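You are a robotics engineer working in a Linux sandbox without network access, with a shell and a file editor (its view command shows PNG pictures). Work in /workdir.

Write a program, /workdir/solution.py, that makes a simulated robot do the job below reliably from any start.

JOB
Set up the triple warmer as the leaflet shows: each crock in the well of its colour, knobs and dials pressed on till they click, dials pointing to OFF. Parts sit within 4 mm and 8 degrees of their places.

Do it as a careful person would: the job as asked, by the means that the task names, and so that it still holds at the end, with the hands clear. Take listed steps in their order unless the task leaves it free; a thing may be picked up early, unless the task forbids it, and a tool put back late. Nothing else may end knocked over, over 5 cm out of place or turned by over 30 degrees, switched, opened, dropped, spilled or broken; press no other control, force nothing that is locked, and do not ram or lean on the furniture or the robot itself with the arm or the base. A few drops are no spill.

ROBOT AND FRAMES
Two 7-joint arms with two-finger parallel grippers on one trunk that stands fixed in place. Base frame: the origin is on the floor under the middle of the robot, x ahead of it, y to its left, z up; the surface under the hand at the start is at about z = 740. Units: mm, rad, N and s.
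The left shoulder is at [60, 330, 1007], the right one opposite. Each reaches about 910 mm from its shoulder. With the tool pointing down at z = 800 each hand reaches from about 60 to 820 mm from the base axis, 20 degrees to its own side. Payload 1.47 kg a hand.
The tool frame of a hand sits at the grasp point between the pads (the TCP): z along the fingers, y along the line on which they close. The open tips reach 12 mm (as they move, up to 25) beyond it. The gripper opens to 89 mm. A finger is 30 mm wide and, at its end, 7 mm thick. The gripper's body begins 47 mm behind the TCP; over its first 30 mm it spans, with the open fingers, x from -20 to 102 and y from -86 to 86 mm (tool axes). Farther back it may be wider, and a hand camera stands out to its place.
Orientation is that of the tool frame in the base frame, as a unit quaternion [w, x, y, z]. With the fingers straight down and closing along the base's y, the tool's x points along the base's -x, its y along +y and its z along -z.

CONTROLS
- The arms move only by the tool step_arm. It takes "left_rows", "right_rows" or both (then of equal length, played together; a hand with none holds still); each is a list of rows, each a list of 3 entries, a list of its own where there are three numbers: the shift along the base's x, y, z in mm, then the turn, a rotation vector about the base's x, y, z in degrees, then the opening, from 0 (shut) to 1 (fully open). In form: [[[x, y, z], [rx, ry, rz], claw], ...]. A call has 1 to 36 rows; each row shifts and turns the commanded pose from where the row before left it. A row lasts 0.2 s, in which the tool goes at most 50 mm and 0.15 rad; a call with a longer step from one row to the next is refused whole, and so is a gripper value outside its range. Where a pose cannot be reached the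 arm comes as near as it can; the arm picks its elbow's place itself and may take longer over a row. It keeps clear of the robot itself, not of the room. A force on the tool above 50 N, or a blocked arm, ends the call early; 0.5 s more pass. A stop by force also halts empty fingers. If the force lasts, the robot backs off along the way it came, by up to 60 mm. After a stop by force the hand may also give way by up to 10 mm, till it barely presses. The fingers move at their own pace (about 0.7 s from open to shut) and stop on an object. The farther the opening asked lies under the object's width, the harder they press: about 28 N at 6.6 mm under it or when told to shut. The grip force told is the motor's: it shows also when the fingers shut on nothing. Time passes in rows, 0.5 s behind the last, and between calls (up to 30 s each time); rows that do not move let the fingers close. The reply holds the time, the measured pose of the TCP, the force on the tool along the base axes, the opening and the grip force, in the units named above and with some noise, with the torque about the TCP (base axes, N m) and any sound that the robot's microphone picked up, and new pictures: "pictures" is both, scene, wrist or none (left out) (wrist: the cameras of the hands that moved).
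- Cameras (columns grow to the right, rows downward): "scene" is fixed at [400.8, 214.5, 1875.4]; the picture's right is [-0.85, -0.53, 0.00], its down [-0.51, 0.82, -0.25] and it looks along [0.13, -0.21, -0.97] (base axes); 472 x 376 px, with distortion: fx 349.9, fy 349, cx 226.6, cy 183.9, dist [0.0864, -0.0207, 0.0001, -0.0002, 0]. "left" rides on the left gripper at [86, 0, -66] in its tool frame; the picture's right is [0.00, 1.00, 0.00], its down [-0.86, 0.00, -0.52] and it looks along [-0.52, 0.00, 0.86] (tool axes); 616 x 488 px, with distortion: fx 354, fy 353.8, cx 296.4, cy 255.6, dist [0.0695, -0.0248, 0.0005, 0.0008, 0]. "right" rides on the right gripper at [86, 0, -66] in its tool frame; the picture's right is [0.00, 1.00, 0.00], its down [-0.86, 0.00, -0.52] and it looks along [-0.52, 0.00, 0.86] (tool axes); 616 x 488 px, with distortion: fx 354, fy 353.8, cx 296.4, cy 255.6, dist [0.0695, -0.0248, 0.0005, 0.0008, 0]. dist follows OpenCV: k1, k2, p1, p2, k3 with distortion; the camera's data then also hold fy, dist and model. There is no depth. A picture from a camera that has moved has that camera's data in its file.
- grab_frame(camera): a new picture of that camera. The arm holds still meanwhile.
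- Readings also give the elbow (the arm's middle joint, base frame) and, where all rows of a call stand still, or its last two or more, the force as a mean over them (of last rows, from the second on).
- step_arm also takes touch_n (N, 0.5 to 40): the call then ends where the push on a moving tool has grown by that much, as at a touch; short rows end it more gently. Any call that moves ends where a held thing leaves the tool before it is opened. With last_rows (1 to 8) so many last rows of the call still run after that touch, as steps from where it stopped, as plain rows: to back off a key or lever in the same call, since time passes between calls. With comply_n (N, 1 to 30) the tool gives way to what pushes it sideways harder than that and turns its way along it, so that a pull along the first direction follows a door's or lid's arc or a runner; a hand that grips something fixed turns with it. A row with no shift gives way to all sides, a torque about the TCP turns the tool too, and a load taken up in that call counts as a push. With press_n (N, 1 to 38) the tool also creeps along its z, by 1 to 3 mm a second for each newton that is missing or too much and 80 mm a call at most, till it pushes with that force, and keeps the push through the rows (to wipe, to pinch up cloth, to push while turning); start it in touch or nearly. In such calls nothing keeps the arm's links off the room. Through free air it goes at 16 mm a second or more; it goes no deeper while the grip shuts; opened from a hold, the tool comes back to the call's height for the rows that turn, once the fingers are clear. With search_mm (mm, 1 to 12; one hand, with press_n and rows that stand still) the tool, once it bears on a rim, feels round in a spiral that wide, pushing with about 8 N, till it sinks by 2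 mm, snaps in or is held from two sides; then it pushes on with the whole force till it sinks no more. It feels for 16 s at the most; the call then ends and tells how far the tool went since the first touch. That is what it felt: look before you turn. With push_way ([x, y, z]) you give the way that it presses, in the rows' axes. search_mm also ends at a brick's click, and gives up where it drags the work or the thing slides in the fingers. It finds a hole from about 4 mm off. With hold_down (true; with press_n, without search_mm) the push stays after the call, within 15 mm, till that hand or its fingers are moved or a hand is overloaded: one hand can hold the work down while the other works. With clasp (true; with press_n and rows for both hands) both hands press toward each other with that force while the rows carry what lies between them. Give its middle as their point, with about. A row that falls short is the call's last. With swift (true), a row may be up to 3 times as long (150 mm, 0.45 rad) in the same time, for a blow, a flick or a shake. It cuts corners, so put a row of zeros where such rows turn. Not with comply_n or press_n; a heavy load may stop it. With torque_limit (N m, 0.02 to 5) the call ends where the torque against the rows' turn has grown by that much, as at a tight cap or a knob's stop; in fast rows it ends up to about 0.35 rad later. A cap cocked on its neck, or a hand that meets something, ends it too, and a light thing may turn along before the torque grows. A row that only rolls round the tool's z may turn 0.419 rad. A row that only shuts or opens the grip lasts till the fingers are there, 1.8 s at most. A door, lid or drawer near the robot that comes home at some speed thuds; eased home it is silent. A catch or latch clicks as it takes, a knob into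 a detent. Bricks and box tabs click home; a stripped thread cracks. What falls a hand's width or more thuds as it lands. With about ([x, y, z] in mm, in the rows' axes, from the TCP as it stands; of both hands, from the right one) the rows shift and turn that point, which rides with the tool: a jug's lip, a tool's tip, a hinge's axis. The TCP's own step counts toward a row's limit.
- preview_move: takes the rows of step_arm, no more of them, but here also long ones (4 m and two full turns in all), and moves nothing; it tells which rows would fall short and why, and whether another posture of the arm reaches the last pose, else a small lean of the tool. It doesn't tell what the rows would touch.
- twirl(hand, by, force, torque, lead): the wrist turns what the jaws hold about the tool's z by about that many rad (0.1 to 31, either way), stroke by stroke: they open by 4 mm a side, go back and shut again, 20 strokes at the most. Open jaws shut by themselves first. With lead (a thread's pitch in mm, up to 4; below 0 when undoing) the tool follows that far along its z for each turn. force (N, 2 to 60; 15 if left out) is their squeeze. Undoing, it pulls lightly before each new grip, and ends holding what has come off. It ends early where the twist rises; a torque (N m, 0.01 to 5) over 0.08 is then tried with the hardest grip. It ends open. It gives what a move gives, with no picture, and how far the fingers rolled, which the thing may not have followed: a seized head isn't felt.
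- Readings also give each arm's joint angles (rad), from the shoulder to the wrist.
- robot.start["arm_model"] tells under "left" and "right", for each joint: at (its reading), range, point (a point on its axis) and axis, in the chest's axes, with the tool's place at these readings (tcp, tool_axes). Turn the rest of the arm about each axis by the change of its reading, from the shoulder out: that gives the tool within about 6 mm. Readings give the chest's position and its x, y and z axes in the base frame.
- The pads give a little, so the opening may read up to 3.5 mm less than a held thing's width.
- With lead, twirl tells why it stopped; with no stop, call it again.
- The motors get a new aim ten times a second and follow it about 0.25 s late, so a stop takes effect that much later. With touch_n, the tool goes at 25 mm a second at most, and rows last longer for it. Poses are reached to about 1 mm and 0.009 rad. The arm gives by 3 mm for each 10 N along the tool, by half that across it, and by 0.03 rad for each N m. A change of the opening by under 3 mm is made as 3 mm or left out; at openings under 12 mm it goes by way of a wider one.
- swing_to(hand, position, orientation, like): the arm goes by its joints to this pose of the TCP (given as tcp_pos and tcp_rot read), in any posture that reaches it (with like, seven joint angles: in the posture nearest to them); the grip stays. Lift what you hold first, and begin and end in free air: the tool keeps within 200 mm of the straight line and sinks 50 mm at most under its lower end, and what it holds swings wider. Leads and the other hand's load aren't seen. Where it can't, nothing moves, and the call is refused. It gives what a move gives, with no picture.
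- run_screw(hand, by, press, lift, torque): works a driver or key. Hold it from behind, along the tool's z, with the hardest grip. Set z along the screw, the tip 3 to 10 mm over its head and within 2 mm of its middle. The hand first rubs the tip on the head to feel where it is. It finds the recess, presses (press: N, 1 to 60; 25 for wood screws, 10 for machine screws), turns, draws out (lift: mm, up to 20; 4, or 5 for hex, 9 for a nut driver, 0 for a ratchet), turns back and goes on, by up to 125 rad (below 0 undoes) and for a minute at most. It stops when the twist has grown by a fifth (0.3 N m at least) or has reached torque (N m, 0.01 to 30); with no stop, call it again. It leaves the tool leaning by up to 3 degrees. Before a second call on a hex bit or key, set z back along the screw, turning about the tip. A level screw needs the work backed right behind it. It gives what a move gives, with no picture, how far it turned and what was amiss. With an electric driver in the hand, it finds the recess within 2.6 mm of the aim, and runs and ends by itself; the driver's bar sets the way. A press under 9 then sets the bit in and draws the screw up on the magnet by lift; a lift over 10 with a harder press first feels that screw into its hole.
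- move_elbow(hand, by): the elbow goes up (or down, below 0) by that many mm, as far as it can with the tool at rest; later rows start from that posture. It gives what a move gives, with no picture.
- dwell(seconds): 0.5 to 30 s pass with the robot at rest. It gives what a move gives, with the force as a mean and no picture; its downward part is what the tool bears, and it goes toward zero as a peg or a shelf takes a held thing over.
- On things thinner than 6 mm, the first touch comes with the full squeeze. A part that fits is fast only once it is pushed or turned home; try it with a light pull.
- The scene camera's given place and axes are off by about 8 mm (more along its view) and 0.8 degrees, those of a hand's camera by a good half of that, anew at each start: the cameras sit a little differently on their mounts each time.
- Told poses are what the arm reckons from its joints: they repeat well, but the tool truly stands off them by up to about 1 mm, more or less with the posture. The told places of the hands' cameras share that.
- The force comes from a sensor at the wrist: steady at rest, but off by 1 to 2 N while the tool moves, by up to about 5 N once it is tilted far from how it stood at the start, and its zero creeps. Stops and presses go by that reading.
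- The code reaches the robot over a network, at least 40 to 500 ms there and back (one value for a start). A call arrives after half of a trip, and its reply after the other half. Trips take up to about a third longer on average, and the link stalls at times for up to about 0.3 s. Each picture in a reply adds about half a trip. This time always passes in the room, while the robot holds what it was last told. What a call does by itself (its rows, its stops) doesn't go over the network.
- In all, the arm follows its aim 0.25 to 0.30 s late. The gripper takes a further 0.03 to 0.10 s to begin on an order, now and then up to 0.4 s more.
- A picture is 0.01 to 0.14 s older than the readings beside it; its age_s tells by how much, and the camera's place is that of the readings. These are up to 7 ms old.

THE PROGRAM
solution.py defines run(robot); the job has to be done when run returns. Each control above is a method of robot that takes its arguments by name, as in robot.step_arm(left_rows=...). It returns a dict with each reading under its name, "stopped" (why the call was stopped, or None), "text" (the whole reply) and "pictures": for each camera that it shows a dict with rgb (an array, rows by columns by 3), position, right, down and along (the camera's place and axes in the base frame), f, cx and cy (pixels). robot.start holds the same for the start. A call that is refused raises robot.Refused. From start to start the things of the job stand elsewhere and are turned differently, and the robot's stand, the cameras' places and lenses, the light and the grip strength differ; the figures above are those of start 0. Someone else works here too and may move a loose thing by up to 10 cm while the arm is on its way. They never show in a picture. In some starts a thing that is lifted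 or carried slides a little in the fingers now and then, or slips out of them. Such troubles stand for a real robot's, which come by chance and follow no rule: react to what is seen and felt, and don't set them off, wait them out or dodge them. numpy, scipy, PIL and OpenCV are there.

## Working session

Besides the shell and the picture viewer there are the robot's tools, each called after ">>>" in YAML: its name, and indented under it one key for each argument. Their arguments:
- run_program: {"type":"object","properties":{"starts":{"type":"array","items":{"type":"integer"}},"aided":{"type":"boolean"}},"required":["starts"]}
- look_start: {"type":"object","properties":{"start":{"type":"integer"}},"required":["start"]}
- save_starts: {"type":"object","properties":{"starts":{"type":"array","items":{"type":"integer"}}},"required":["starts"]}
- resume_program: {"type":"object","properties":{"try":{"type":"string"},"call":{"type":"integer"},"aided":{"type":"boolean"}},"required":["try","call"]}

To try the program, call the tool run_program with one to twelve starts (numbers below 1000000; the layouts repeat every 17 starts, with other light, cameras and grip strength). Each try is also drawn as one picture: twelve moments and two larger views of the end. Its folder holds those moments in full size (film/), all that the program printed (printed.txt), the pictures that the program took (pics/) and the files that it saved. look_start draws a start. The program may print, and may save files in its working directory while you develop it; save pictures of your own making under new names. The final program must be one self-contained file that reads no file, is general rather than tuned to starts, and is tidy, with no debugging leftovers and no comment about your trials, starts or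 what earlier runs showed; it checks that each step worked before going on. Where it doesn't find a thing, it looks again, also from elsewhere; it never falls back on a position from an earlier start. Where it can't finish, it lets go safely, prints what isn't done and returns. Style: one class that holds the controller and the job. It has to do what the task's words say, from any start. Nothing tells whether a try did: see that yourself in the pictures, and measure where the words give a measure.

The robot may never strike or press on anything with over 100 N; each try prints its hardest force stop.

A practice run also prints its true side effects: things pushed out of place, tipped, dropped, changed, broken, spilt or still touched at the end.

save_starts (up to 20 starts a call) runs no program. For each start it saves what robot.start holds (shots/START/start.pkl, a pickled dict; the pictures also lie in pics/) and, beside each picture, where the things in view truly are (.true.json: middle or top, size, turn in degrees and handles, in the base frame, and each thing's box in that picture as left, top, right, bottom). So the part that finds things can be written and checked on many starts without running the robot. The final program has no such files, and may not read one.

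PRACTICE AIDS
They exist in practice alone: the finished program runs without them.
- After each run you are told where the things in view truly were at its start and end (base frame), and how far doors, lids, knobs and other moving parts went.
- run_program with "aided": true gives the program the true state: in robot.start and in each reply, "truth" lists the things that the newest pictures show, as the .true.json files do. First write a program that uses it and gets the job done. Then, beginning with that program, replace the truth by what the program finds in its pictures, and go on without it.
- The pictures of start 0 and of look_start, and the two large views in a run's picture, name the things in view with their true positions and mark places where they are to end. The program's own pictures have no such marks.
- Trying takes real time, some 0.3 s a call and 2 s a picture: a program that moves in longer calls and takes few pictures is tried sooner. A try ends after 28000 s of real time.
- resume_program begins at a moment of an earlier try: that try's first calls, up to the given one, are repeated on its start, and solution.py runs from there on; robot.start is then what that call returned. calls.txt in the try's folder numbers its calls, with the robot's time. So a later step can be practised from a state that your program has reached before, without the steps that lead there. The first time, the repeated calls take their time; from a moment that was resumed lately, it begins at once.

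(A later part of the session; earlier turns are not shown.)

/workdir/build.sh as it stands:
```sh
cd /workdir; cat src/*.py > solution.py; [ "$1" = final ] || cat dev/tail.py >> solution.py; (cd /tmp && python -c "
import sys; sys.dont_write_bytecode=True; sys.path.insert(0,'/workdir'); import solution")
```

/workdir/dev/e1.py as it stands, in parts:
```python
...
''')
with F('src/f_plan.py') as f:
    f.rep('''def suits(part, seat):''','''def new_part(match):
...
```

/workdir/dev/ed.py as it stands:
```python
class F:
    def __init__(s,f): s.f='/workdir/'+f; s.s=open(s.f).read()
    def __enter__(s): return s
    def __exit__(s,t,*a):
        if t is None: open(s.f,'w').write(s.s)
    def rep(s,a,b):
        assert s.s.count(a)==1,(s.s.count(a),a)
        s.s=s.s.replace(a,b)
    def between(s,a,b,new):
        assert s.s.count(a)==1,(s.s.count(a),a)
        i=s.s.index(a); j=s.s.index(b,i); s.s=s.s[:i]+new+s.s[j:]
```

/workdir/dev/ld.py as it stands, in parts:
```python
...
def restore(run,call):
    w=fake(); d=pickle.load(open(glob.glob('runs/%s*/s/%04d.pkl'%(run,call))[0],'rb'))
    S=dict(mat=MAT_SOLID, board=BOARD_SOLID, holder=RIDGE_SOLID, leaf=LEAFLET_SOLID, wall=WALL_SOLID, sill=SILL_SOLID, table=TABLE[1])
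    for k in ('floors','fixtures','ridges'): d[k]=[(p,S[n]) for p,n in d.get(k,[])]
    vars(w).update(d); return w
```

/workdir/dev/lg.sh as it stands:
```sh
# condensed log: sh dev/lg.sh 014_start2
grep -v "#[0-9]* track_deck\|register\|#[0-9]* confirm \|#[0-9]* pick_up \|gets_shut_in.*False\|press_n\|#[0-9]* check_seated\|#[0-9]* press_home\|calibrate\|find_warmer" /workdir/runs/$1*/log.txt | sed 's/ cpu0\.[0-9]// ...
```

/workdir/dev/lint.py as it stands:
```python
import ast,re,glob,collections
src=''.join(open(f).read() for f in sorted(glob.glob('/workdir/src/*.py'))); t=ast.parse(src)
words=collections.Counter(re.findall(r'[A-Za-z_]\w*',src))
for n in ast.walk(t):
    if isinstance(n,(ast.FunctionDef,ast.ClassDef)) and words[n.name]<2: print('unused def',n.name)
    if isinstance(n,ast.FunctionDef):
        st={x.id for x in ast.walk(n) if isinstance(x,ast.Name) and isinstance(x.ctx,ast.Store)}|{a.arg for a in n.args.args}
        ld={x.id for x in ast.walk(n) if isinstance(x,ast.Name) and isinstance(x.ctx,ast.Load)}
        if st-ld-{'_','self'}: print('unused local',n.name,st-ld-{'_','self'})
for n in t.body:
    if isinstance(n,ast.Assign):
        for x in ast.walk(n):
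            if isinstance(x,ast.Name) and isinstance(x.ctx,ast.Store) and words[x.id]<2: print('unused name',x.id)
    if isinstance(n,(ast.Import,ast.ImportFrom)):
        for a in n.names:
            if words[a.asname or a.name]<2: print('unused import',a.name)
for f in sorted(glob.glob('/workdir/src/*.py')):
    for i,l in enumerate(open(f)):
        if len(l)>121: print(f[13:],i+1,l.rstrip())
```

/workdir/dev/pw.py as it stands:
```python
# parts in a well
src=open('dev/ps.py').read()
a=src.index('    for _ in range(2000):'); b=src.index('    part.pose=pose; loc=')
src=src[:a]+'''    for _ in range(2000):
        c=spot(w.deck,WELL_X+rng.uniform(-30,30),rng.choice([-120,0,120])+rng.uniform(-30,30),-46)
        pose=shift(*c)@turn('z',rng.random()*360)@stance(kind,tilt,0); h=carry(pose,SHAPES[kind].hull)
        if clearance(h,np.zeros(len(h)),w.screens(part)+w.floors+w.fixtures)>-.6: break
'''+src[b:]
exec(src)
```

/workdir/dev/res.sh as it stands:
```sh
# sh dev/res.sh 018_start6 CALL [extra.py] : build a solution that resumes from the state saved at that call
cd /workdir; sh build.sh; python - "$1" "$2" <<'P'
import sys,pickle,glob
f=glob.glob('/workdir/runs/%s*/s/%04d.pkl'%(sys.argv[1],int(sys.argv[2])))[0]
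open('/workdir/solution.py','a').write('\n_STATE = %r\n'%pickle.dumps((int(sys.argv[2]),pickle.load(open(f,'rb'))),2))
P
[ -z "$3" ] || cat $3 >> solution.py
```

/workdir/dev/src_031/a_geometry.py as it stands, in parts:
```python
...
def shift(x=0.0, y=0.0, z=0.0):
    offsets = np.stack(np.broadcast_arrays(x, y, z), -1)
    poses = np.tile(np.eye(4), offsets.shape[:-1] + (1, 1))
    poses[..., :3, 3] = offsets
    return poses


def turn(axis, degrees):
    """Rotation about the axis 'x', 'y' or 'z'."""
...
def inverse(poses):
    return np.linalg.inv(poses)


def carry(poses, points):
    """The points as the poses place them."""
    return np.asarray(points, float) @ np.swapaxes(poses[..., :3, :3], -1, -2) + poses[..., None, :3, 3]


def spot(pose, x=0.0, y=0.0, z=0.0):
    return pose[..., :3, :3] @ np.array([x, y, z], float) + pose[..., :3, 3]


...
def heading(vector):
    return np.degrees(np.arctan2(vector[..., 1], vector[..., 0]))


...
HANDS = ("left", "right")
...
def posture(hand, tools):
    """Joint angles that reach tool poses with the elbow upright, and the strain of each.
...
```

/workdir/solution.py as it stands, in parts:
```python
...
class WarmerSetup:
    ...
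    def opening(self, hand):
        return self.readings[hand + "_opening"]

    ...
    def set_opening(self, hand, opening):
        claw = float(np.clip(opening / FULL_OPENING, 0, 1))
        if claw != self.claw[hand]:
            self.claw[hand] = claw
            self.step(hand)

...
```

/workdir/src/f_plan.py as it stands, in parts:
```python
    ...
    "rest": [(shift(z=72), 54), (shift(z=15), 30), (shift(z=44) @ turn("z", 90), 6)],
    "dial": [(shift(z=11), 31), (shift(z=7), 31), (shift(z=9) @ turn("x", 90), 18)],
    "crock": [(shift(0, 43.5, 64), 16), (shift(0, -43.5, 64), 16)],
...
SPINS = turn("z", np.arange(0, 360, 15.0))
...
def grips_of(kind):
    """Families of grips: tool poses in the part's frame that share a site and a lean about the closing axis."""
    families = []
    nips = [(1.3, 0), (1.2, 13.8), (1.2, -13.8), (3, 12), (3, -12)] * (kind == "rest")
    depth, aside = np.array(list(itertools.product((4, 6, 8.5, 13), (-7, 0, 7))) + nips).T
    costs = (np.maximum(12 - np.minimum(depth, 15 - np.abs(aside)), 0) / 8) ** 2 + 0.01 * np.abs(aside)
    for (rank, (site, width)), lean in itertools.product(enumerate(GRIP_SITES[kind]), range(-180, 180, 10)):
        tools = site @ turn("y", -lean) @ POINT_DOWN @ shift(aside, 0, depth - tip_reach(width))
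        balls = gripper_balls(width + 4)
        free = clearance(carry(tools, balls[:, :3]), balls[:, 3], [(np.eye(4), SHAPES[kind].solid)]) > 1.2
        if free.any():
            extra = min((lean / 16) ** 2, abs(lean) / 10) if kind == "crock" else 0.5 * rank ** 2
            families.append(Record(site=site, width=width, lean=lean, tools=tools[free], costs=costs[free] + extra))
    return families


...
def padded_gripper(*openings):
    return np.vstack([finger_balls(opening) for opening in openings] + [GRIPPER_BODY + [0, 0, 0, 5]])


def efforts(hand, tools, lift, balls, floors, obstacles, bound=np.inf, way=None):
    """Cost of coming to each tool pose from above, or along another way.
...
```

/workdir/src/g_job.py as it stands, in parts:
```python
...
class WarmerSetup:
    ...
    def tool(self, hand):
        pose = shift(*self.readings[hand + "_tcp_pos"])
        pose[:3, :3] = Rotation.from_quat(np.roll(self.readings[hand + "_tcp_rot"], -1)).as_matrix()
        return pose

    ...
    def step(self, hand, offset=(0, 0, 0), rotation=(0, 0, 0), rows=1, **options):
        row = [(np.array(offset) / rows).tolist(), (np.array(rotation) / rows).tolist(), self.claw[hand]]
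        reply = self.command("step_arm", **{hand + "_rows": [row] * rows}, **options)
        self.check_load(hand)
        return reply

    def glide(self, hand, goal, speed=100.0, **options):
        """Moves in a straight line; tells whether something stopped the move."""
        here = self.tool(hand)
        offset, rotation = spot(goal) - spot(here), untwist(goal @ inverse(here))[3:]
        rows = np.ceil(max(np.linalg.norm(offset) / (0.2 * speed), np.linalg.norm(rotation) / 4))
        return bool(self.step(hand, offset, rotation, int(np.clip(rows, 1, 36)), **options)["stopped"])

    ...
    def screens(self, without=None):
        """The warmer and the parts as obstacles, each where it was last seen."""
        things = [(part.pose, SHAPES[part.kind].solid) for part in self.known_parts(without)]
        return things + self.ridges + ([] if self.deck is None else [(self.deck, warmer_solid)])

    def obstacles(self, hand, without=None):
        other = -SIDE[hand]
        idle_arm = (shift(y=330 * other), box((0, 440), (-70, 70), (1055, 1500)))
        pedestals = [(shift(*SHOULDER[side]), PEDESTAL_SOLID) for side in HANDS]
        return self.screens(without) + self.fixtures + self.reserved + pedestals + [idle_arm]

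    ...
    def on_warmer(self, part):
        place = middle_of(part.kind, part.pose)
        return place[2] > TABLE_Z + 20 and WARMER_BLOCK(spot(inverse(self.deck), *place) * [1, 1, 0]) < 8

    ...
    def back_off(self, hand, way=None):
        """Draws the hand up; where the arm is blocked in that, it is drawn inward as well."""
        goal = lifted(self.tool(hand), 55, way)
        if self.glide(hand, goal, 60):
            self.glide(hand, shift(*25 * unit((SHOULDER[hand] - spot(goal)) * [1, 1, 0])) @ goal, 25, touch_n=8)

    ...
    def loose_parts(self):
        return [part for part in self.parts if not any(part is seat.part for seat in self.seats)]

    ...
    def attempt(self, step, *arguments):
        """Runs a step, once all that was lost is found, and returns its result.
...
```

```bash
cd /workdir && sh dev/lg.sh 033_start122 | cut -c1-230 | head -70
```

```text
#208 locate dial<509.1 -132.6 761.1 t0.2 h148> -> True 
#208 plan_seating dial<509.1 -132.6 761.1 t0.2 h148> green dial ->   cpu2.4
#208 plan_relay dial<509.1 -132.6 761.1 t0.2 h148> ->   cpu11.4
#208 plan_shove dial<509.1 -132.6 761.1 t0.2 h148> -> push(left <516.9 -127.4 805.2 t170.0 h-150> <524.7 -98.4 805.2 t170.0 h-150>)  cpu1.5
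   #212 T3 <516.9 -127.6 806.8 t169.6 h-150> F [-0.5  0.3  0.5] op 0.0 stop11
#214 shove dial<510.0 -131.8 761.1 t0.2 h148> -> True  cpu1.8
#225 comb dial [view5 view6 view7 view8 view9] [ 516.7 -102.9  770.5] -> [dial<511.0 -129.8 761.6 t0.2 h-103> s0.77]  cpu8.0
#231 locate dial<511.0 -129.5 761.5 t0.3 h147> -> True  cpu1.2
#231 find_again dial<511.0 -129.5 761.5 t0.3 h147> ->   cpu10.0
#235 locate dial<510.9 -129.7 761.4 t0.1 h147> -> True 
#235 plan_seating dial<510.9 -129.7 761.4 t0.1 h147> green dial ->   cpu2.0
#235 plan_relay dial<510.9 -129.7 761.4 t0.1 h147> ->   cpu11.8
#235 plan_shove dial<510.9 -129.7 761.4 t0.1 h147> -> push(left <518.7 -124.5 805.5 t170.0 h-150> <523.9 -105.1 805.5 t170.0 h-150>)  cpu1.6
   #239 T3 <518.6 -123.5 806.5 t170.2 h-150> F [0.  0.6 1.1] op 0.0 stop11
#241 shove dial<511.6 -129.1 761.4 t0.2 h147> -> True  cpu1.9
#252 comb dial [view16 view17 view18 view19 view20] [ 516.6 -111.   772. ] -> [dial<513.5 -125.2 761.3 t1.2 h-103> s0.78]  cpu7.6
#258 locate dial<513.4 -125.3 761.2 t0.2 h146> -> True  cpu1.2
#258 find_again dial<513.4 -125.3 761.2 t0.2 h146> ->   cpu9.7
#262 locate dial<513.4 -125.2 761.3 t0.2 h146> -> True 
#262 plan_seating dial<513.4 -125.2 761.3 t0.2 h146> green dial ->   cpu2.3
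#262 plan_relay dial<513.4 -125.2 761.3 t0.2 h146> ->   cpu10.7
#262 plan_shove dial<513.4 -125.2 761.3 t0.2 h146> -> push(left <512.9 -124.8 803.3 t180.0 h-135> <515.5 -104.9 803.3 t180.0 h-135>)  cpu1.2
   #266 T3 <511.5 -124.6 804.4 t179.8 h-135> F [-1.1  1.8  4. ] op 0.0 stop11
#268 shove dial<514.1 -124.5 761.3 t0.2 h146> -> True  cpu1.5
#279 comb dial [view27 view28 view29 view30 view31] [ 517.  -106.8  771.2] -> [dial<516.4 -118.0 761.7 t0.3 h52> s0.83]  cpu7.3
#285 locate dial<516.3 -117.8 761.5 t0.3 h147> -> True  cpu1.2
#285 find_again dial<516.3 -117.8 761.5 t0.3 h147> ->   cpu9.0
#289 locate dial<516.4 -117.7 761.6 t0.2 h147> -> True 
#289 plan_seating dial<516.4 -117.7 761.6 t0.2 h147> green dial ->   cpu2.3
#289 plan_relay dial<516.4 -117.7 761.6 t0.2 h147> -> move(right c3.2 lean30 w31 sp6 pick<515.1 -113.9 793.8 t150.2 h-71> put<449.7 189.4 782.2 t150.0 h120>)  cpu4.4
   REFUSED swing_to it found no way there; nothing moved
#300 see_load view38 ->  held [-12.4  -0.2 -30.1] lean 28.9 roll -0.1 spin -139.3
   #302 T3 <449.8 190.1 781.7 t151.0 h120> F [0. 0. 0.] op 30.8 stop8
#304 set_down <449.7 189.4 782.2 t150.0 h120> ->  
#309 locate dial<522.1 374.5 740.1 t0.1 h137> -> True 
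#309 plan_seating dial<522.1 374.5 740.1 t0.1 h137> green dial -> move(left c6.7 lean40 w31 sp14 pick<515.0 371.5 771.2 t140.0 h24> put<426.3 -223.8 840.0 t140.0 h-24>) 
   REFUSED swing_to it found no way there; nothing moved
   REFUSED swing_to it found no way there; nothing moved
#322 see_load view42 ->  held [-15.2   0.1 -28.3] lean 40.9 roll -0.1 spin 108.9
#324 see_load view43 ->  held [-14.9   0.7 -29. ] lean 39.6 roll 0.0 spin 109.3
   #327 T4 <428.6 -225.4 848.6 t140.3 h-25> F [-0.5  0.9  0.3] op 30.8 stop5
   sits_in [view44] True [-0.2 -0.2 -0.  -0.  -0.  -0.1] 0.49
   #336 T3 <435.3 -235.2 854.8 t164.1 h-90> F [-0.2  0.5  1.2] op 0.0 stop6
   sits_in [view46] False [-0.2 -0.2  0.  -0.  -0.  -0.1] 0.41
   sits_in [view47 view48 view49] True [-0.2 -0.4  0.  -0.   0.  -0.1] 0.55
cpu 88.014337847
```

```bash
cd /workdir && python - <<'E'
exec(open('/workdir/dev/ed.py').read())
with F('src/g_job.py') as f:
    f.between('            touched = self.glide(hand, shift(z=-4 * stroke.drag)','            self.back_off(hand)\n        return bool(stroke)','''            touched = self.glide(hand, shift(z=-4 * stroke.drag) @ stroke.start, 25, touch_n=3)
            if stroke.drag:
                press = dict(press_n=5, push_way=[0, 0, -1])
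                self.step(hand, rows=5, **press)
                self.glide(hand, shift(*spot(stroke.end) - spot(stroke.start)) @ self.tool(hand), 12, **press)
            elif not touched:
                self.glide(hand, stroke.end, 25, touch_n=6)
            part.lost_at = stroke.goal + spot(self.tool(hand)) - spot(stroke.end)
''')
E
cat > dev/x_w.py <<'E'
def _hook(w):
    for p in w.parts: p.tries = 0
    part = next(p for p in w.loose_parts() if w.on_warmer(p))
    w.attempt(w.measure, part)
    w.attempt(w.shove, part)
    w.attempt(w.measure, part)
    w.attempt(w.relay, part)
E
sh dev/res.sh 031_start122 202 dev/x_w.py
```

```text
(no output)
```

>>> resume_program:
  try: "031_start122"
  call: 202
  aided: true

```text
start 122: the program ran to its end; ended at 503 s after 34 calls; force stops 0; side effects: none; picture: runs/034_start122/film.png
truly, at the start (base frame, mm): triple warmer middle [503.0, -109.0, 780.0], turned -90.0 degrees; small red crock middle [314.0, 148.0, 787.0], turned -137.0 degrees; small lid middle [314.0, -456.0, 764.0], turned -178.0 degrees; lid rest middle [311.0, 9.0, 792.0], turned -88.0 degrees; small cream crock middle [588.0, 233.0, 787.0], turned 94.0 degrees; small lid middle [457.0, -387.0, 764.0], turned -90.0 degrees; lid rest middle [315.0, -76.0, 792.0], turned -88.0 degrees; small green crock middle [348.0, 375.0, 783.0], turned 14.0 degrees; small lid middle [650.0, -469.0, 760.0], turned 77.0 degrees; lid rest middle [319.0, -161.0, 792.0], turned -88.0 degrees; spoon cup middle [267.0, -344.0, 771.0], turned -92.0 degrees; lid knob middle [266.0, -549.0, 753.0], turned 166.0 degrees; grey dial middle [523.0, 373.0, 749.0], turned -42.0 degrees; lid knob middle [447.0, -612.0, 753.0], turned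 -95.0 degrees; grey dial middle [596.0, 370.0, 749.0], turned -28.0 degrees; lid knob middle [545.0, -516.0, 763.0], turned -23.0 degrees
truly, at the end (base frame, mm): triple warmer middle [503.0, -109.0, 780.0], turned -90.0 degrees; small red crock middle [314.0, 148.0, 787.0], turned -137.0 degrees; small lid middle [314.0, -456.0, 764.0], turned -178.0 degrees; lid rest middle [584.0, 12.0, 830.0], turned -90.0 degrees; small cream crock middle [588.0, 233.0, 787.0], turned 94.0 degrees; small lid middle [457.0, -387.0, 764.0], turned -90.0 degrees; lid rest middle [585.0, -108.0, 830.0], turned -90.0 degrees; small green crock middle [348.0, 375.0, 783.0], turned 14.0 degrees; small lid middle [650.0, -469.0, 760.0], turned 77.0 degrees; lid rest middle [585.0, -228.0, 830.0], turned 90.0 degrees; spoon cup middle [267.0, -344.0, 771.0], turned -92.0 degrees; lid knob middle [266.0, -549.0, 753.0], turned 166.0 degrees; grey dial middle [523.0, 373.0, 749.0], turned -42.0 degrees; lid knob middle [447.0, -612.0, 753.0], turned -95.0 degrees; lid knob middle [545.0, -516.0, 763.0], turned -23.0 degrees; grey dial middle [516.0, -120.0, 771.0], turned -33.0 degrees
```

```bash
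cd /workdir && cut -c1-230 runs/034_start122/log.txt | head -30
```

```text
433 #208 locate dial<509.0 -132.4 761.7 t0.2 h148> -> True  cpu0.5
433 #208 plan_shove dial<509.0 -132.4 761.7 t0.2 h148> -> push(left <516.8 -127.2 805.8 t170.0 h-150> <524.6 -98.2 805.8 t170.0 h-150>)  cpu1.7
443 #211 confirm dial<509.4 -131.9 761.7 t0.2 h148> view4 ->   cpu0.0
   #212 step_arm {'touch_n': 3} <516.8 -127.1 806.4 t170.1 h-150> F [-0.2  0.6  1.6] op 0.0 stopped in row 11 (left hand): the force on the tool changed 
   #213 step_arm {'press_n': 5} <517.3 -127.5 806.4 t170.2 h-150> F [-0.9  0.5  6.2] op 0.0  
   #214 step_arm {'press_n': 5} <525.7 -97.9 807.5 t170.1 h-150> F [-1.   0.9  7. ] op 0.0  
456 #215 shove dial<509.4 -131.9 761.7 t0.2 h148> -> True  cpu2.0
476 #226 comb dial [view5 view6 view7 view8 view9] [ 518.  -103.1  772.4] -> [dial<515.9 -119.7 761.5 t0.6 h66> s0.81]  cpu8.9
494 #232 locate dial<515.7 -119.5 761.2 t0.2 h147> -> True  cpu1.3
494 #232 find_again dial<515.7 -119.5 761.2 t0.2 h147> ->   cpu11.1
502 #236 locate dial<515.7 -119.3 761.5 t0.2 h148> -> True  cpu0.5
502 #236 plan_relay dial<515.7 -119.3 761.5 t0.2 h148> ->   cpu12.5
cpu 26.863563086
```

```bash
cd /workdir && cat > dev/q51.py <<'E'
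exec(open('dev/ld.py').read())
w=restore('034_start122',236)
part=next(p for p in w.loose_parts() if w.on_warmer(p)); print(spot(inverse(w.deck)@part.pose))
g=[g for g in grips_of('dial') if g.lean==0 and g.width==31][0]
print(len(g.tools), spot(g.tools), g.costs)
for hand in HANDS:
    picks=part.pose@SPINS@g.tools[:,None]
    balls=padded_gripper(31,37)
    e=efforts(hand,picks,60,balls,w.floors,w.obstacles(hand,part))
    print(hand,e.min(1), posture(hand,picks[1])[1])
for i in (1,4):
  for k in range(0,24,1):
    c=carry(picks[i,k],balls[:,:3]); out=[]
    for pose,solid in w.screens(part):
        d=solid(carry(inverse(pose),c))-balls[:,3]
        if d.min()<2: out.append((spot(pose).round(0),balls[d.argmin()].round(0),d.min().round(1)))
    print(i,round(heading(picks[i,k,:3,0])),' '.join(str(o[1])+str(o[2]) for o in out))
E
OMP_NUM_THREADS=1 python dev/q51.py
```

```text
[ 13.14 -12.28 -47.28]
12 [[-7.    0.   31.41]
 [ 0.    0.   31.41]
 [ 7.    0.   31.41]
 [-7.    0.   29.41]
 [ 0.    0.   29.41]
 [ 7.    0.   29.41]
 [-7.    0.   26.91]
 [ 0.    0.   26.91]
 [ 7.    0.   26.91]
 [-7.    0.   22.41]
 [ 0.    0.   22.41]
 [ 7.    0.   22.41]] [1.07 1.   1.07 0.63 0.56 0.63 0.32 0.19 0.32 0.32 0.   0.32]
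left [inf inf inf inf inf inf inf inf inf inf inf inf] [ inf 0.79 0.45 0.21 0.06 0.01 0.01 0.01 0.01 0.01 0.01 0.01 0.01 0.01 0.01 0.01 0.01 0.01 0.03 0.15 0.36 0.66  inf  inf]
right [inf inf inf inf inf inf inf inf inf inf inf inf] [0.3  0.55 0.89  inf  inf  inf 0.73 0.43 0.22 0.11 0.09 0.09 0.09 0.09 0.09 0.09 0.09 0.09 0.09 0.09 0.09 0.09 0.09 0.15]
1 148 [-44.   0. -93.  30.]1.9 [  0. -30. -23.  10.]-2.9
1 163 [-44.   0. -93.  30.]-3.9 [  0. -26. -23.  10.]-3.3
1 178 [-44.   0. -93.  30.]-5.5 [  0. -26. -23.  10.]-3.4
1 -167 [-44.   0. -93.  30.]-2.7 [  0. -26. -23.  10.]-3.4
1 -152 [-44.   0. -93.  30.]-0.3 [  0. -26. -23.  10.]-3.1
1 -137 [  0. -30. -23.  10.]-2.9
1 -122 [  0. -30. -23.  10.]-2.9
1 -107 [  0. -64. -45.  10.]-3.1 [  0. -30. -23.  10.]-0.5
1 -92 [  0. -64. -45.  10.]-8.5
1 -77 [  0. -64. -45.  10.]-6.8 [  0.  30. -23.  10.]0.6
1 -62 [  0. -64. -45.  10.]-1.0 [ 93.   0. -80.  26.]-5.9 [  0.  30. -23.  10.]-1.9
1 -47 [ 93.   0. -80.  26.]-14.0 [  0.  30. -23.  10.]-2.9
1 -32 [  0.  30. -23.  10.]-2.9
1 -17 [ 93.   0. -80.  26.]-3.3 [  0.  26. -23.  10.]-3.3
1 -2 [ 93.   0. -80.  26.]-4.0 [  0.  26. -23.  10.]-3.4
1 13 [ 93.   0. -80.  26.]-5.6 [  0.  26. -23.  10.]-3.4
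1 28 [ 93.   0. -80.  26.]-14.5 [  0.  26. -23.  10.]-3.1
1 43 [ 93.   0. -80.  26.]-3.0 [  0.  30. -23.  10.]-2.9
1 58 [  0.  30. -23.  10.]-2.9
1 73 [  0.  64. -45.  10.]-3.1 [  0.  30. -23.  10.]-0.5
1 88 [  0.  64. -45.  10.]-8.5
1 103 [  0.  64. -45.  10.]-6.8 [  0. -30. -23.  10.]0.6
1 118 [  0.  64. -45.  10.]-1.0 [  0. -30. -23.  10.]-1.9
1 133 [  0. -30. -23.  10.]-2.9
4 148 [-44.   0. -93.  30.]1.1 [  0. -30. -23.  10.]-4.9
4 163 [-44.   0. -93.  30.]-4.8 [  0. -30. -23.  10.]-4.9
4 178 [-44.   0. -93.  30.]-6.5 [  0. -30. -23.  10.]-4.9
4 -167 [-44.   0. -93.  30.]-3.6 [  0. -30. -23.  10.]-4.9
4 -152 [-44.   0. -93.  30.]-1.0 [  0. -30. -23.  10.]-4.9
4 -137 [  0. -30. -23.  10.]-4.8
4 -122 [  0. -30. -23.  10.]-2.9
4 -107 [  0. -64. -45.  10.]-2.4 [  0. -30. -23.  10.]-0.5
4 -92 [  0. -64. -45.  10.]-8.5
4 -77 [  0. -64. -45.  10.]-6.8 [  0.  30. -23.  10.]0.6
4 -62 [  0. -64. -45.  10.]-1.0 [ 93.   0. -80.  26.]-5.9 [  0.  30. -23.  10.]-1.9
4 -47 [ 93.   0. -80.  26.]-13.7 [  0.  30. -23.  10.]-4.0
4 -32 [  0.  30. -23.  10.]-4.9
4 -17 [ 93.   0. -80.  26.]-3.3 [  0.  30. -23.  10.]-4.9
4 -2 [ 93.   0. -80.  26.]-4.0 [  0.  30. -23.  10.]-4.9
4 13 [ 93.   0. -80.  26.]-5.6 [  0.  30. -23.  10.]-4.9
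4 28 [ 93.   0. -80.  26.]-14.5 [  0.  30. -23.  10.]-4.9
4 43 [ 93.   0. -80.  26.]-3.0 [  0.  30. -23.  10.]-4.8
4 58 [  0.  30. -23.  10.]-2.9
4 73 [  0.  64. -45.  10.]-2.4 [  0.  30. -23.  10.]-0.5
4 88 [  0.  64. -45.  10.]-8.5
4 103 [  0.  64. -45.  10.]-6.8 [  0. -30. -23.  10.]0.6
4 118 [  0.  64. -45.  10.]-1.0 [  0. -30. -23.  10.]-1.9
4 133 [  0. -30. -23.  10.]-4.0
```

```bash
cd /workdir && python - <<'E'
exec(open('/workdir/dev/ed.py').read())
with F('src/f_plan.py') as f:
    f.rep('''    "dial": [(shift(z=11), 31), (shift(z=7), 31), (shift(z=9) @ turn("x", 90), 18)],''',
          '''    "dial": [(shift(z=11), 31), (shift(z=7), 31), (shift(z=9) @ turn("x", 90), 18), (shift(z=15.5), 31),
             (shift(z=2.5), 31)],''')
    f.rep('else 0.5 * rank ** 2','else min(0.5 * rank ** 2, 3.5)')
E
(V=1 OMP_NUM_THREADS=1 timeout 550 python dev/pw.py dial 0 14 deck 1 > dev/o1.txt 2>&1 & V=1 OMP_NUM_THREADS=1 timeout 550 python dev/pw.py dial 180 8 deck 2 > dev/o2.txt 2>&1; wait); cat dev/o1.txt dev/o2.txt
```

```text
start62 deck(1 139) ax0 SEAT l c5.1 w31 tl0>0 3s
start62 deck(15 -104) ax0 SEAT r c2.8 w31 tl9>9 5s
start36 deck(2 -11) ax0 SEAT r c5.1 w31 tl0>0 3s
start80 deck(-8 -17) ax0 {drag 23 18}SEAT l c3.8 w31 tl9>10 37s
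start61 deck(28 -120) ax0 SEAT r c3.7 w31 tl9>10 3s
start59 deck(40 -117) ax0 {drag -19 -4}SEAT l c5.5 w31 tl9>9 31s
start76 deck(-7 -119) ax0 SEAT l c5.8 w31 tl0>0 3s
start94 deck(20 6) ax0 SEAT r c2.5 w31 tl0>0 3s
start80 deck(-14 117) ax0 {drag 29 4}SEAT l c5.5 w31 tl19>20 28s
start62 deck(21 125) ax0 STUCK 36s
start83 deck(33 0) ax0 SEAT r c5.6 w31 tl0>0 3s
start62 deck(-8 11) ax0 STUCK 41s
start81 deck(-5 -18) ax0 SEAT l c5.8 w31 tl0>0 8s
start81 deck(26 -13) ax0 SEAT l c5.1 w31 tl0>0 4s
dial 0.0 deck moves [2 9 3]
start82 deck(0 -101) ax33 [r c9.3 w31 tl9>62](499 -306 772 t108) [r c3.9 w31 tl19>58](539 -259 753 t11) SEAT r c1.0 w31 tl0>0 32s
start59 deck(18 22) ax-162 STUCK 34s
start66 deck(6 105) ax-31 [r c9.7 w31 tl9>62](494 -462 772 t108) [r c4.1 w31 tl19>58](554 -412 753 t11) SEAT r c0.9 w31 tl0>0 22s
start62 deck(9 -4) ax-86 [l c9.0 w31 tl19>52](443 -236 772 t108) [r c4.0 w31 tl19>58](570 -498 743 t11) SEAT r c0.9 w31 tl0>0 32s
start40 deck(33 -116) ax154 [l c9.4 w31 tl19>52](524 269 772 t108) [l c4.3 w31 tl19>58](467 194 743 t11) SEAT r c1.1 w31 tl0>0 31s
start81 deck(19 -109) ax-106 [r c9.8 w31 tl9>62](530 -380 772 t108) [r c4.0 w31 tl19>58](586 -329 753 t11) SEAT r c0.9 w31 tl0>0 24s
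start61 deck(0 -116) ax-19 [r c9.2 w31 tl9>62](480 -483 762 t108) [r c4.0 w31 tl19>58](544 -497 743 t11) SEAT r c0.9 w31 tl0>0 25s
start59 deck(-10 20) ax-45 STUCK 34s
dial 180.0 deck moves [2 0 0 6]
```

```bash
cd /workdir && python - <<'E'
exec(open('/workdir/dev/ed.py').read())
with F('src/f_plan.py') as f:
    f.rep('''(shift(z=15.5), 31),
             (shift(z=2.5), 31)],''','''(shift(z=15.5), 31)],''')
    f.rep('else min(0.5 * rank ** 2, 3.5)','else 0.5 * rank ** 2')
E
sh build.sh && cat >> solution.py <<'E'

def _hook(w):
    w.claw['left'] = 43.5/89
    w.back_off('left')
    print(spot(w.tool('left')), w.readings['stopped'], [l for l in w.readings['text'].split('\n') if 'leant' in l])
    w.set_opening('left', 0); print(w.opening('left'))
E
```

```text
(no output)
```

>>> resume_program:
  try: "031_start124"
  call: 456
  aided: true

```text
start 124: the program ran to its end; ended at 919 s after 3 calls; force stops 0; side effects: none; picture: runs/035_start124/film.png
truly, at the start (base frame, mm): triple warmer middle [605.0, 92.0, 780.0], turned -90.0 degrees; small red crock middle [609.0, 372.0, 787.0], turned 159.0 degrees; small lid middle [425.0, -317.0, 764.0], turned 169.0 degrees; lid rest middle [420.0, 217.0, 792.0], turned -90.0 degrees; small cream crock middle [642.0, 598.0, 783.0], turned 162.0 degrees; small lid middle [588.0, -240.0, 764.0], turned 80.0 degrees; lid rest middle [420.0, 132.0, 792.0], turned -90.0 degrees; small green crock middle [455.0, 557.0, 787.0], turned 74.0 degrees; small lid middle [682.0, -366.0, 762.0], turned 89.0 degrees; lid rest middle [420.0, 47.0, 792.0], turned -90.0 degrees; spoon cup middle [386.0, -22.0, 781.0], turned -14.0 degrees; lid knob middle [596.0, -397.0, 753.0], turned -61.0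 degrees; grey dial middle [401.0, 380.0, 759.0], turned 117.0 degrees; lid knob middle [450.0, -98.0, 755.0], turned -138.0 degrees; grey dial middle [718.0, 328.0, 755.0], turned 171.0 degrees; lid knob middle [682.0, -203.0, 763.0], turned -87.0 degrees
truly, at the end (base frame, mm): triple warmer middle [605.0, 92.0, 780.0], turned -90.0 degrees; small red crock middle [619.0, 212.0, 799.0], turned 145.0 degrees; small lid middle [617.0, 94.0, 844.0], turned -69.0 degrees; lid rest middle [687.0, 212.0, 830.0], turned -90.0 degrees; small cream crock middle [618.0, 93.0, 799.0], turned 82.0 degrees; small lid middle [619.0, 213.0, 844.0], turned 58.0 degrees; lid rest middle [684.0, 93.0, 831.0], turned -90.0 degrees; small green crock middle [618.0, -27.0, 799.0], turned -106.0 degrees; small lid middle [618.0, -27.0, 844.0], turned 147.0 degrees; lid rest middle [686.0, -28.0, 830.0], turned -90.0 degrees; spoon cup middle [386.0, -22.0, 781.0], turned -13.0 degrees; lid knob middle [596.0, -397.0, 753.0], turned -61.0 degrees; grey dial middle [536.0, 92.0, 817.0], turned -89.0 degrees; grey dial middle [536.0, -28.0, 817.0], turned -89.0 degrees; lid knob middle [682.0, -203.0, 763.0], turned -88.0 degrees; grey dial middle [536.0, 212.0, 817.0], turned -89.0 degrees
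[463.  468.6 835.4] None []
0.0
```

```bash
cd /workdir && sh build.sh && python dev/lint.py && tail -5 solution.py && grep -c truth src/*.py
```

```text
unused local deck_outline {'eye'}
unused def __init__
def _hook(w): w.run()
def run(robot):
    try: _hook(_resumed(robot) if _STATE else WarmerSetup(robot))
    except Exception: traceback.print_exc(file=_L); _L.flush(); raise
    finally: _p('cpu', time.process_time())
src/a_geometry.py:0
src/b_vision.py:0
src/c_models.py:0
src/d_parts.py:0
src/e_scene.py:0
src/f_plan.py:0
src/g_job.py:0
```

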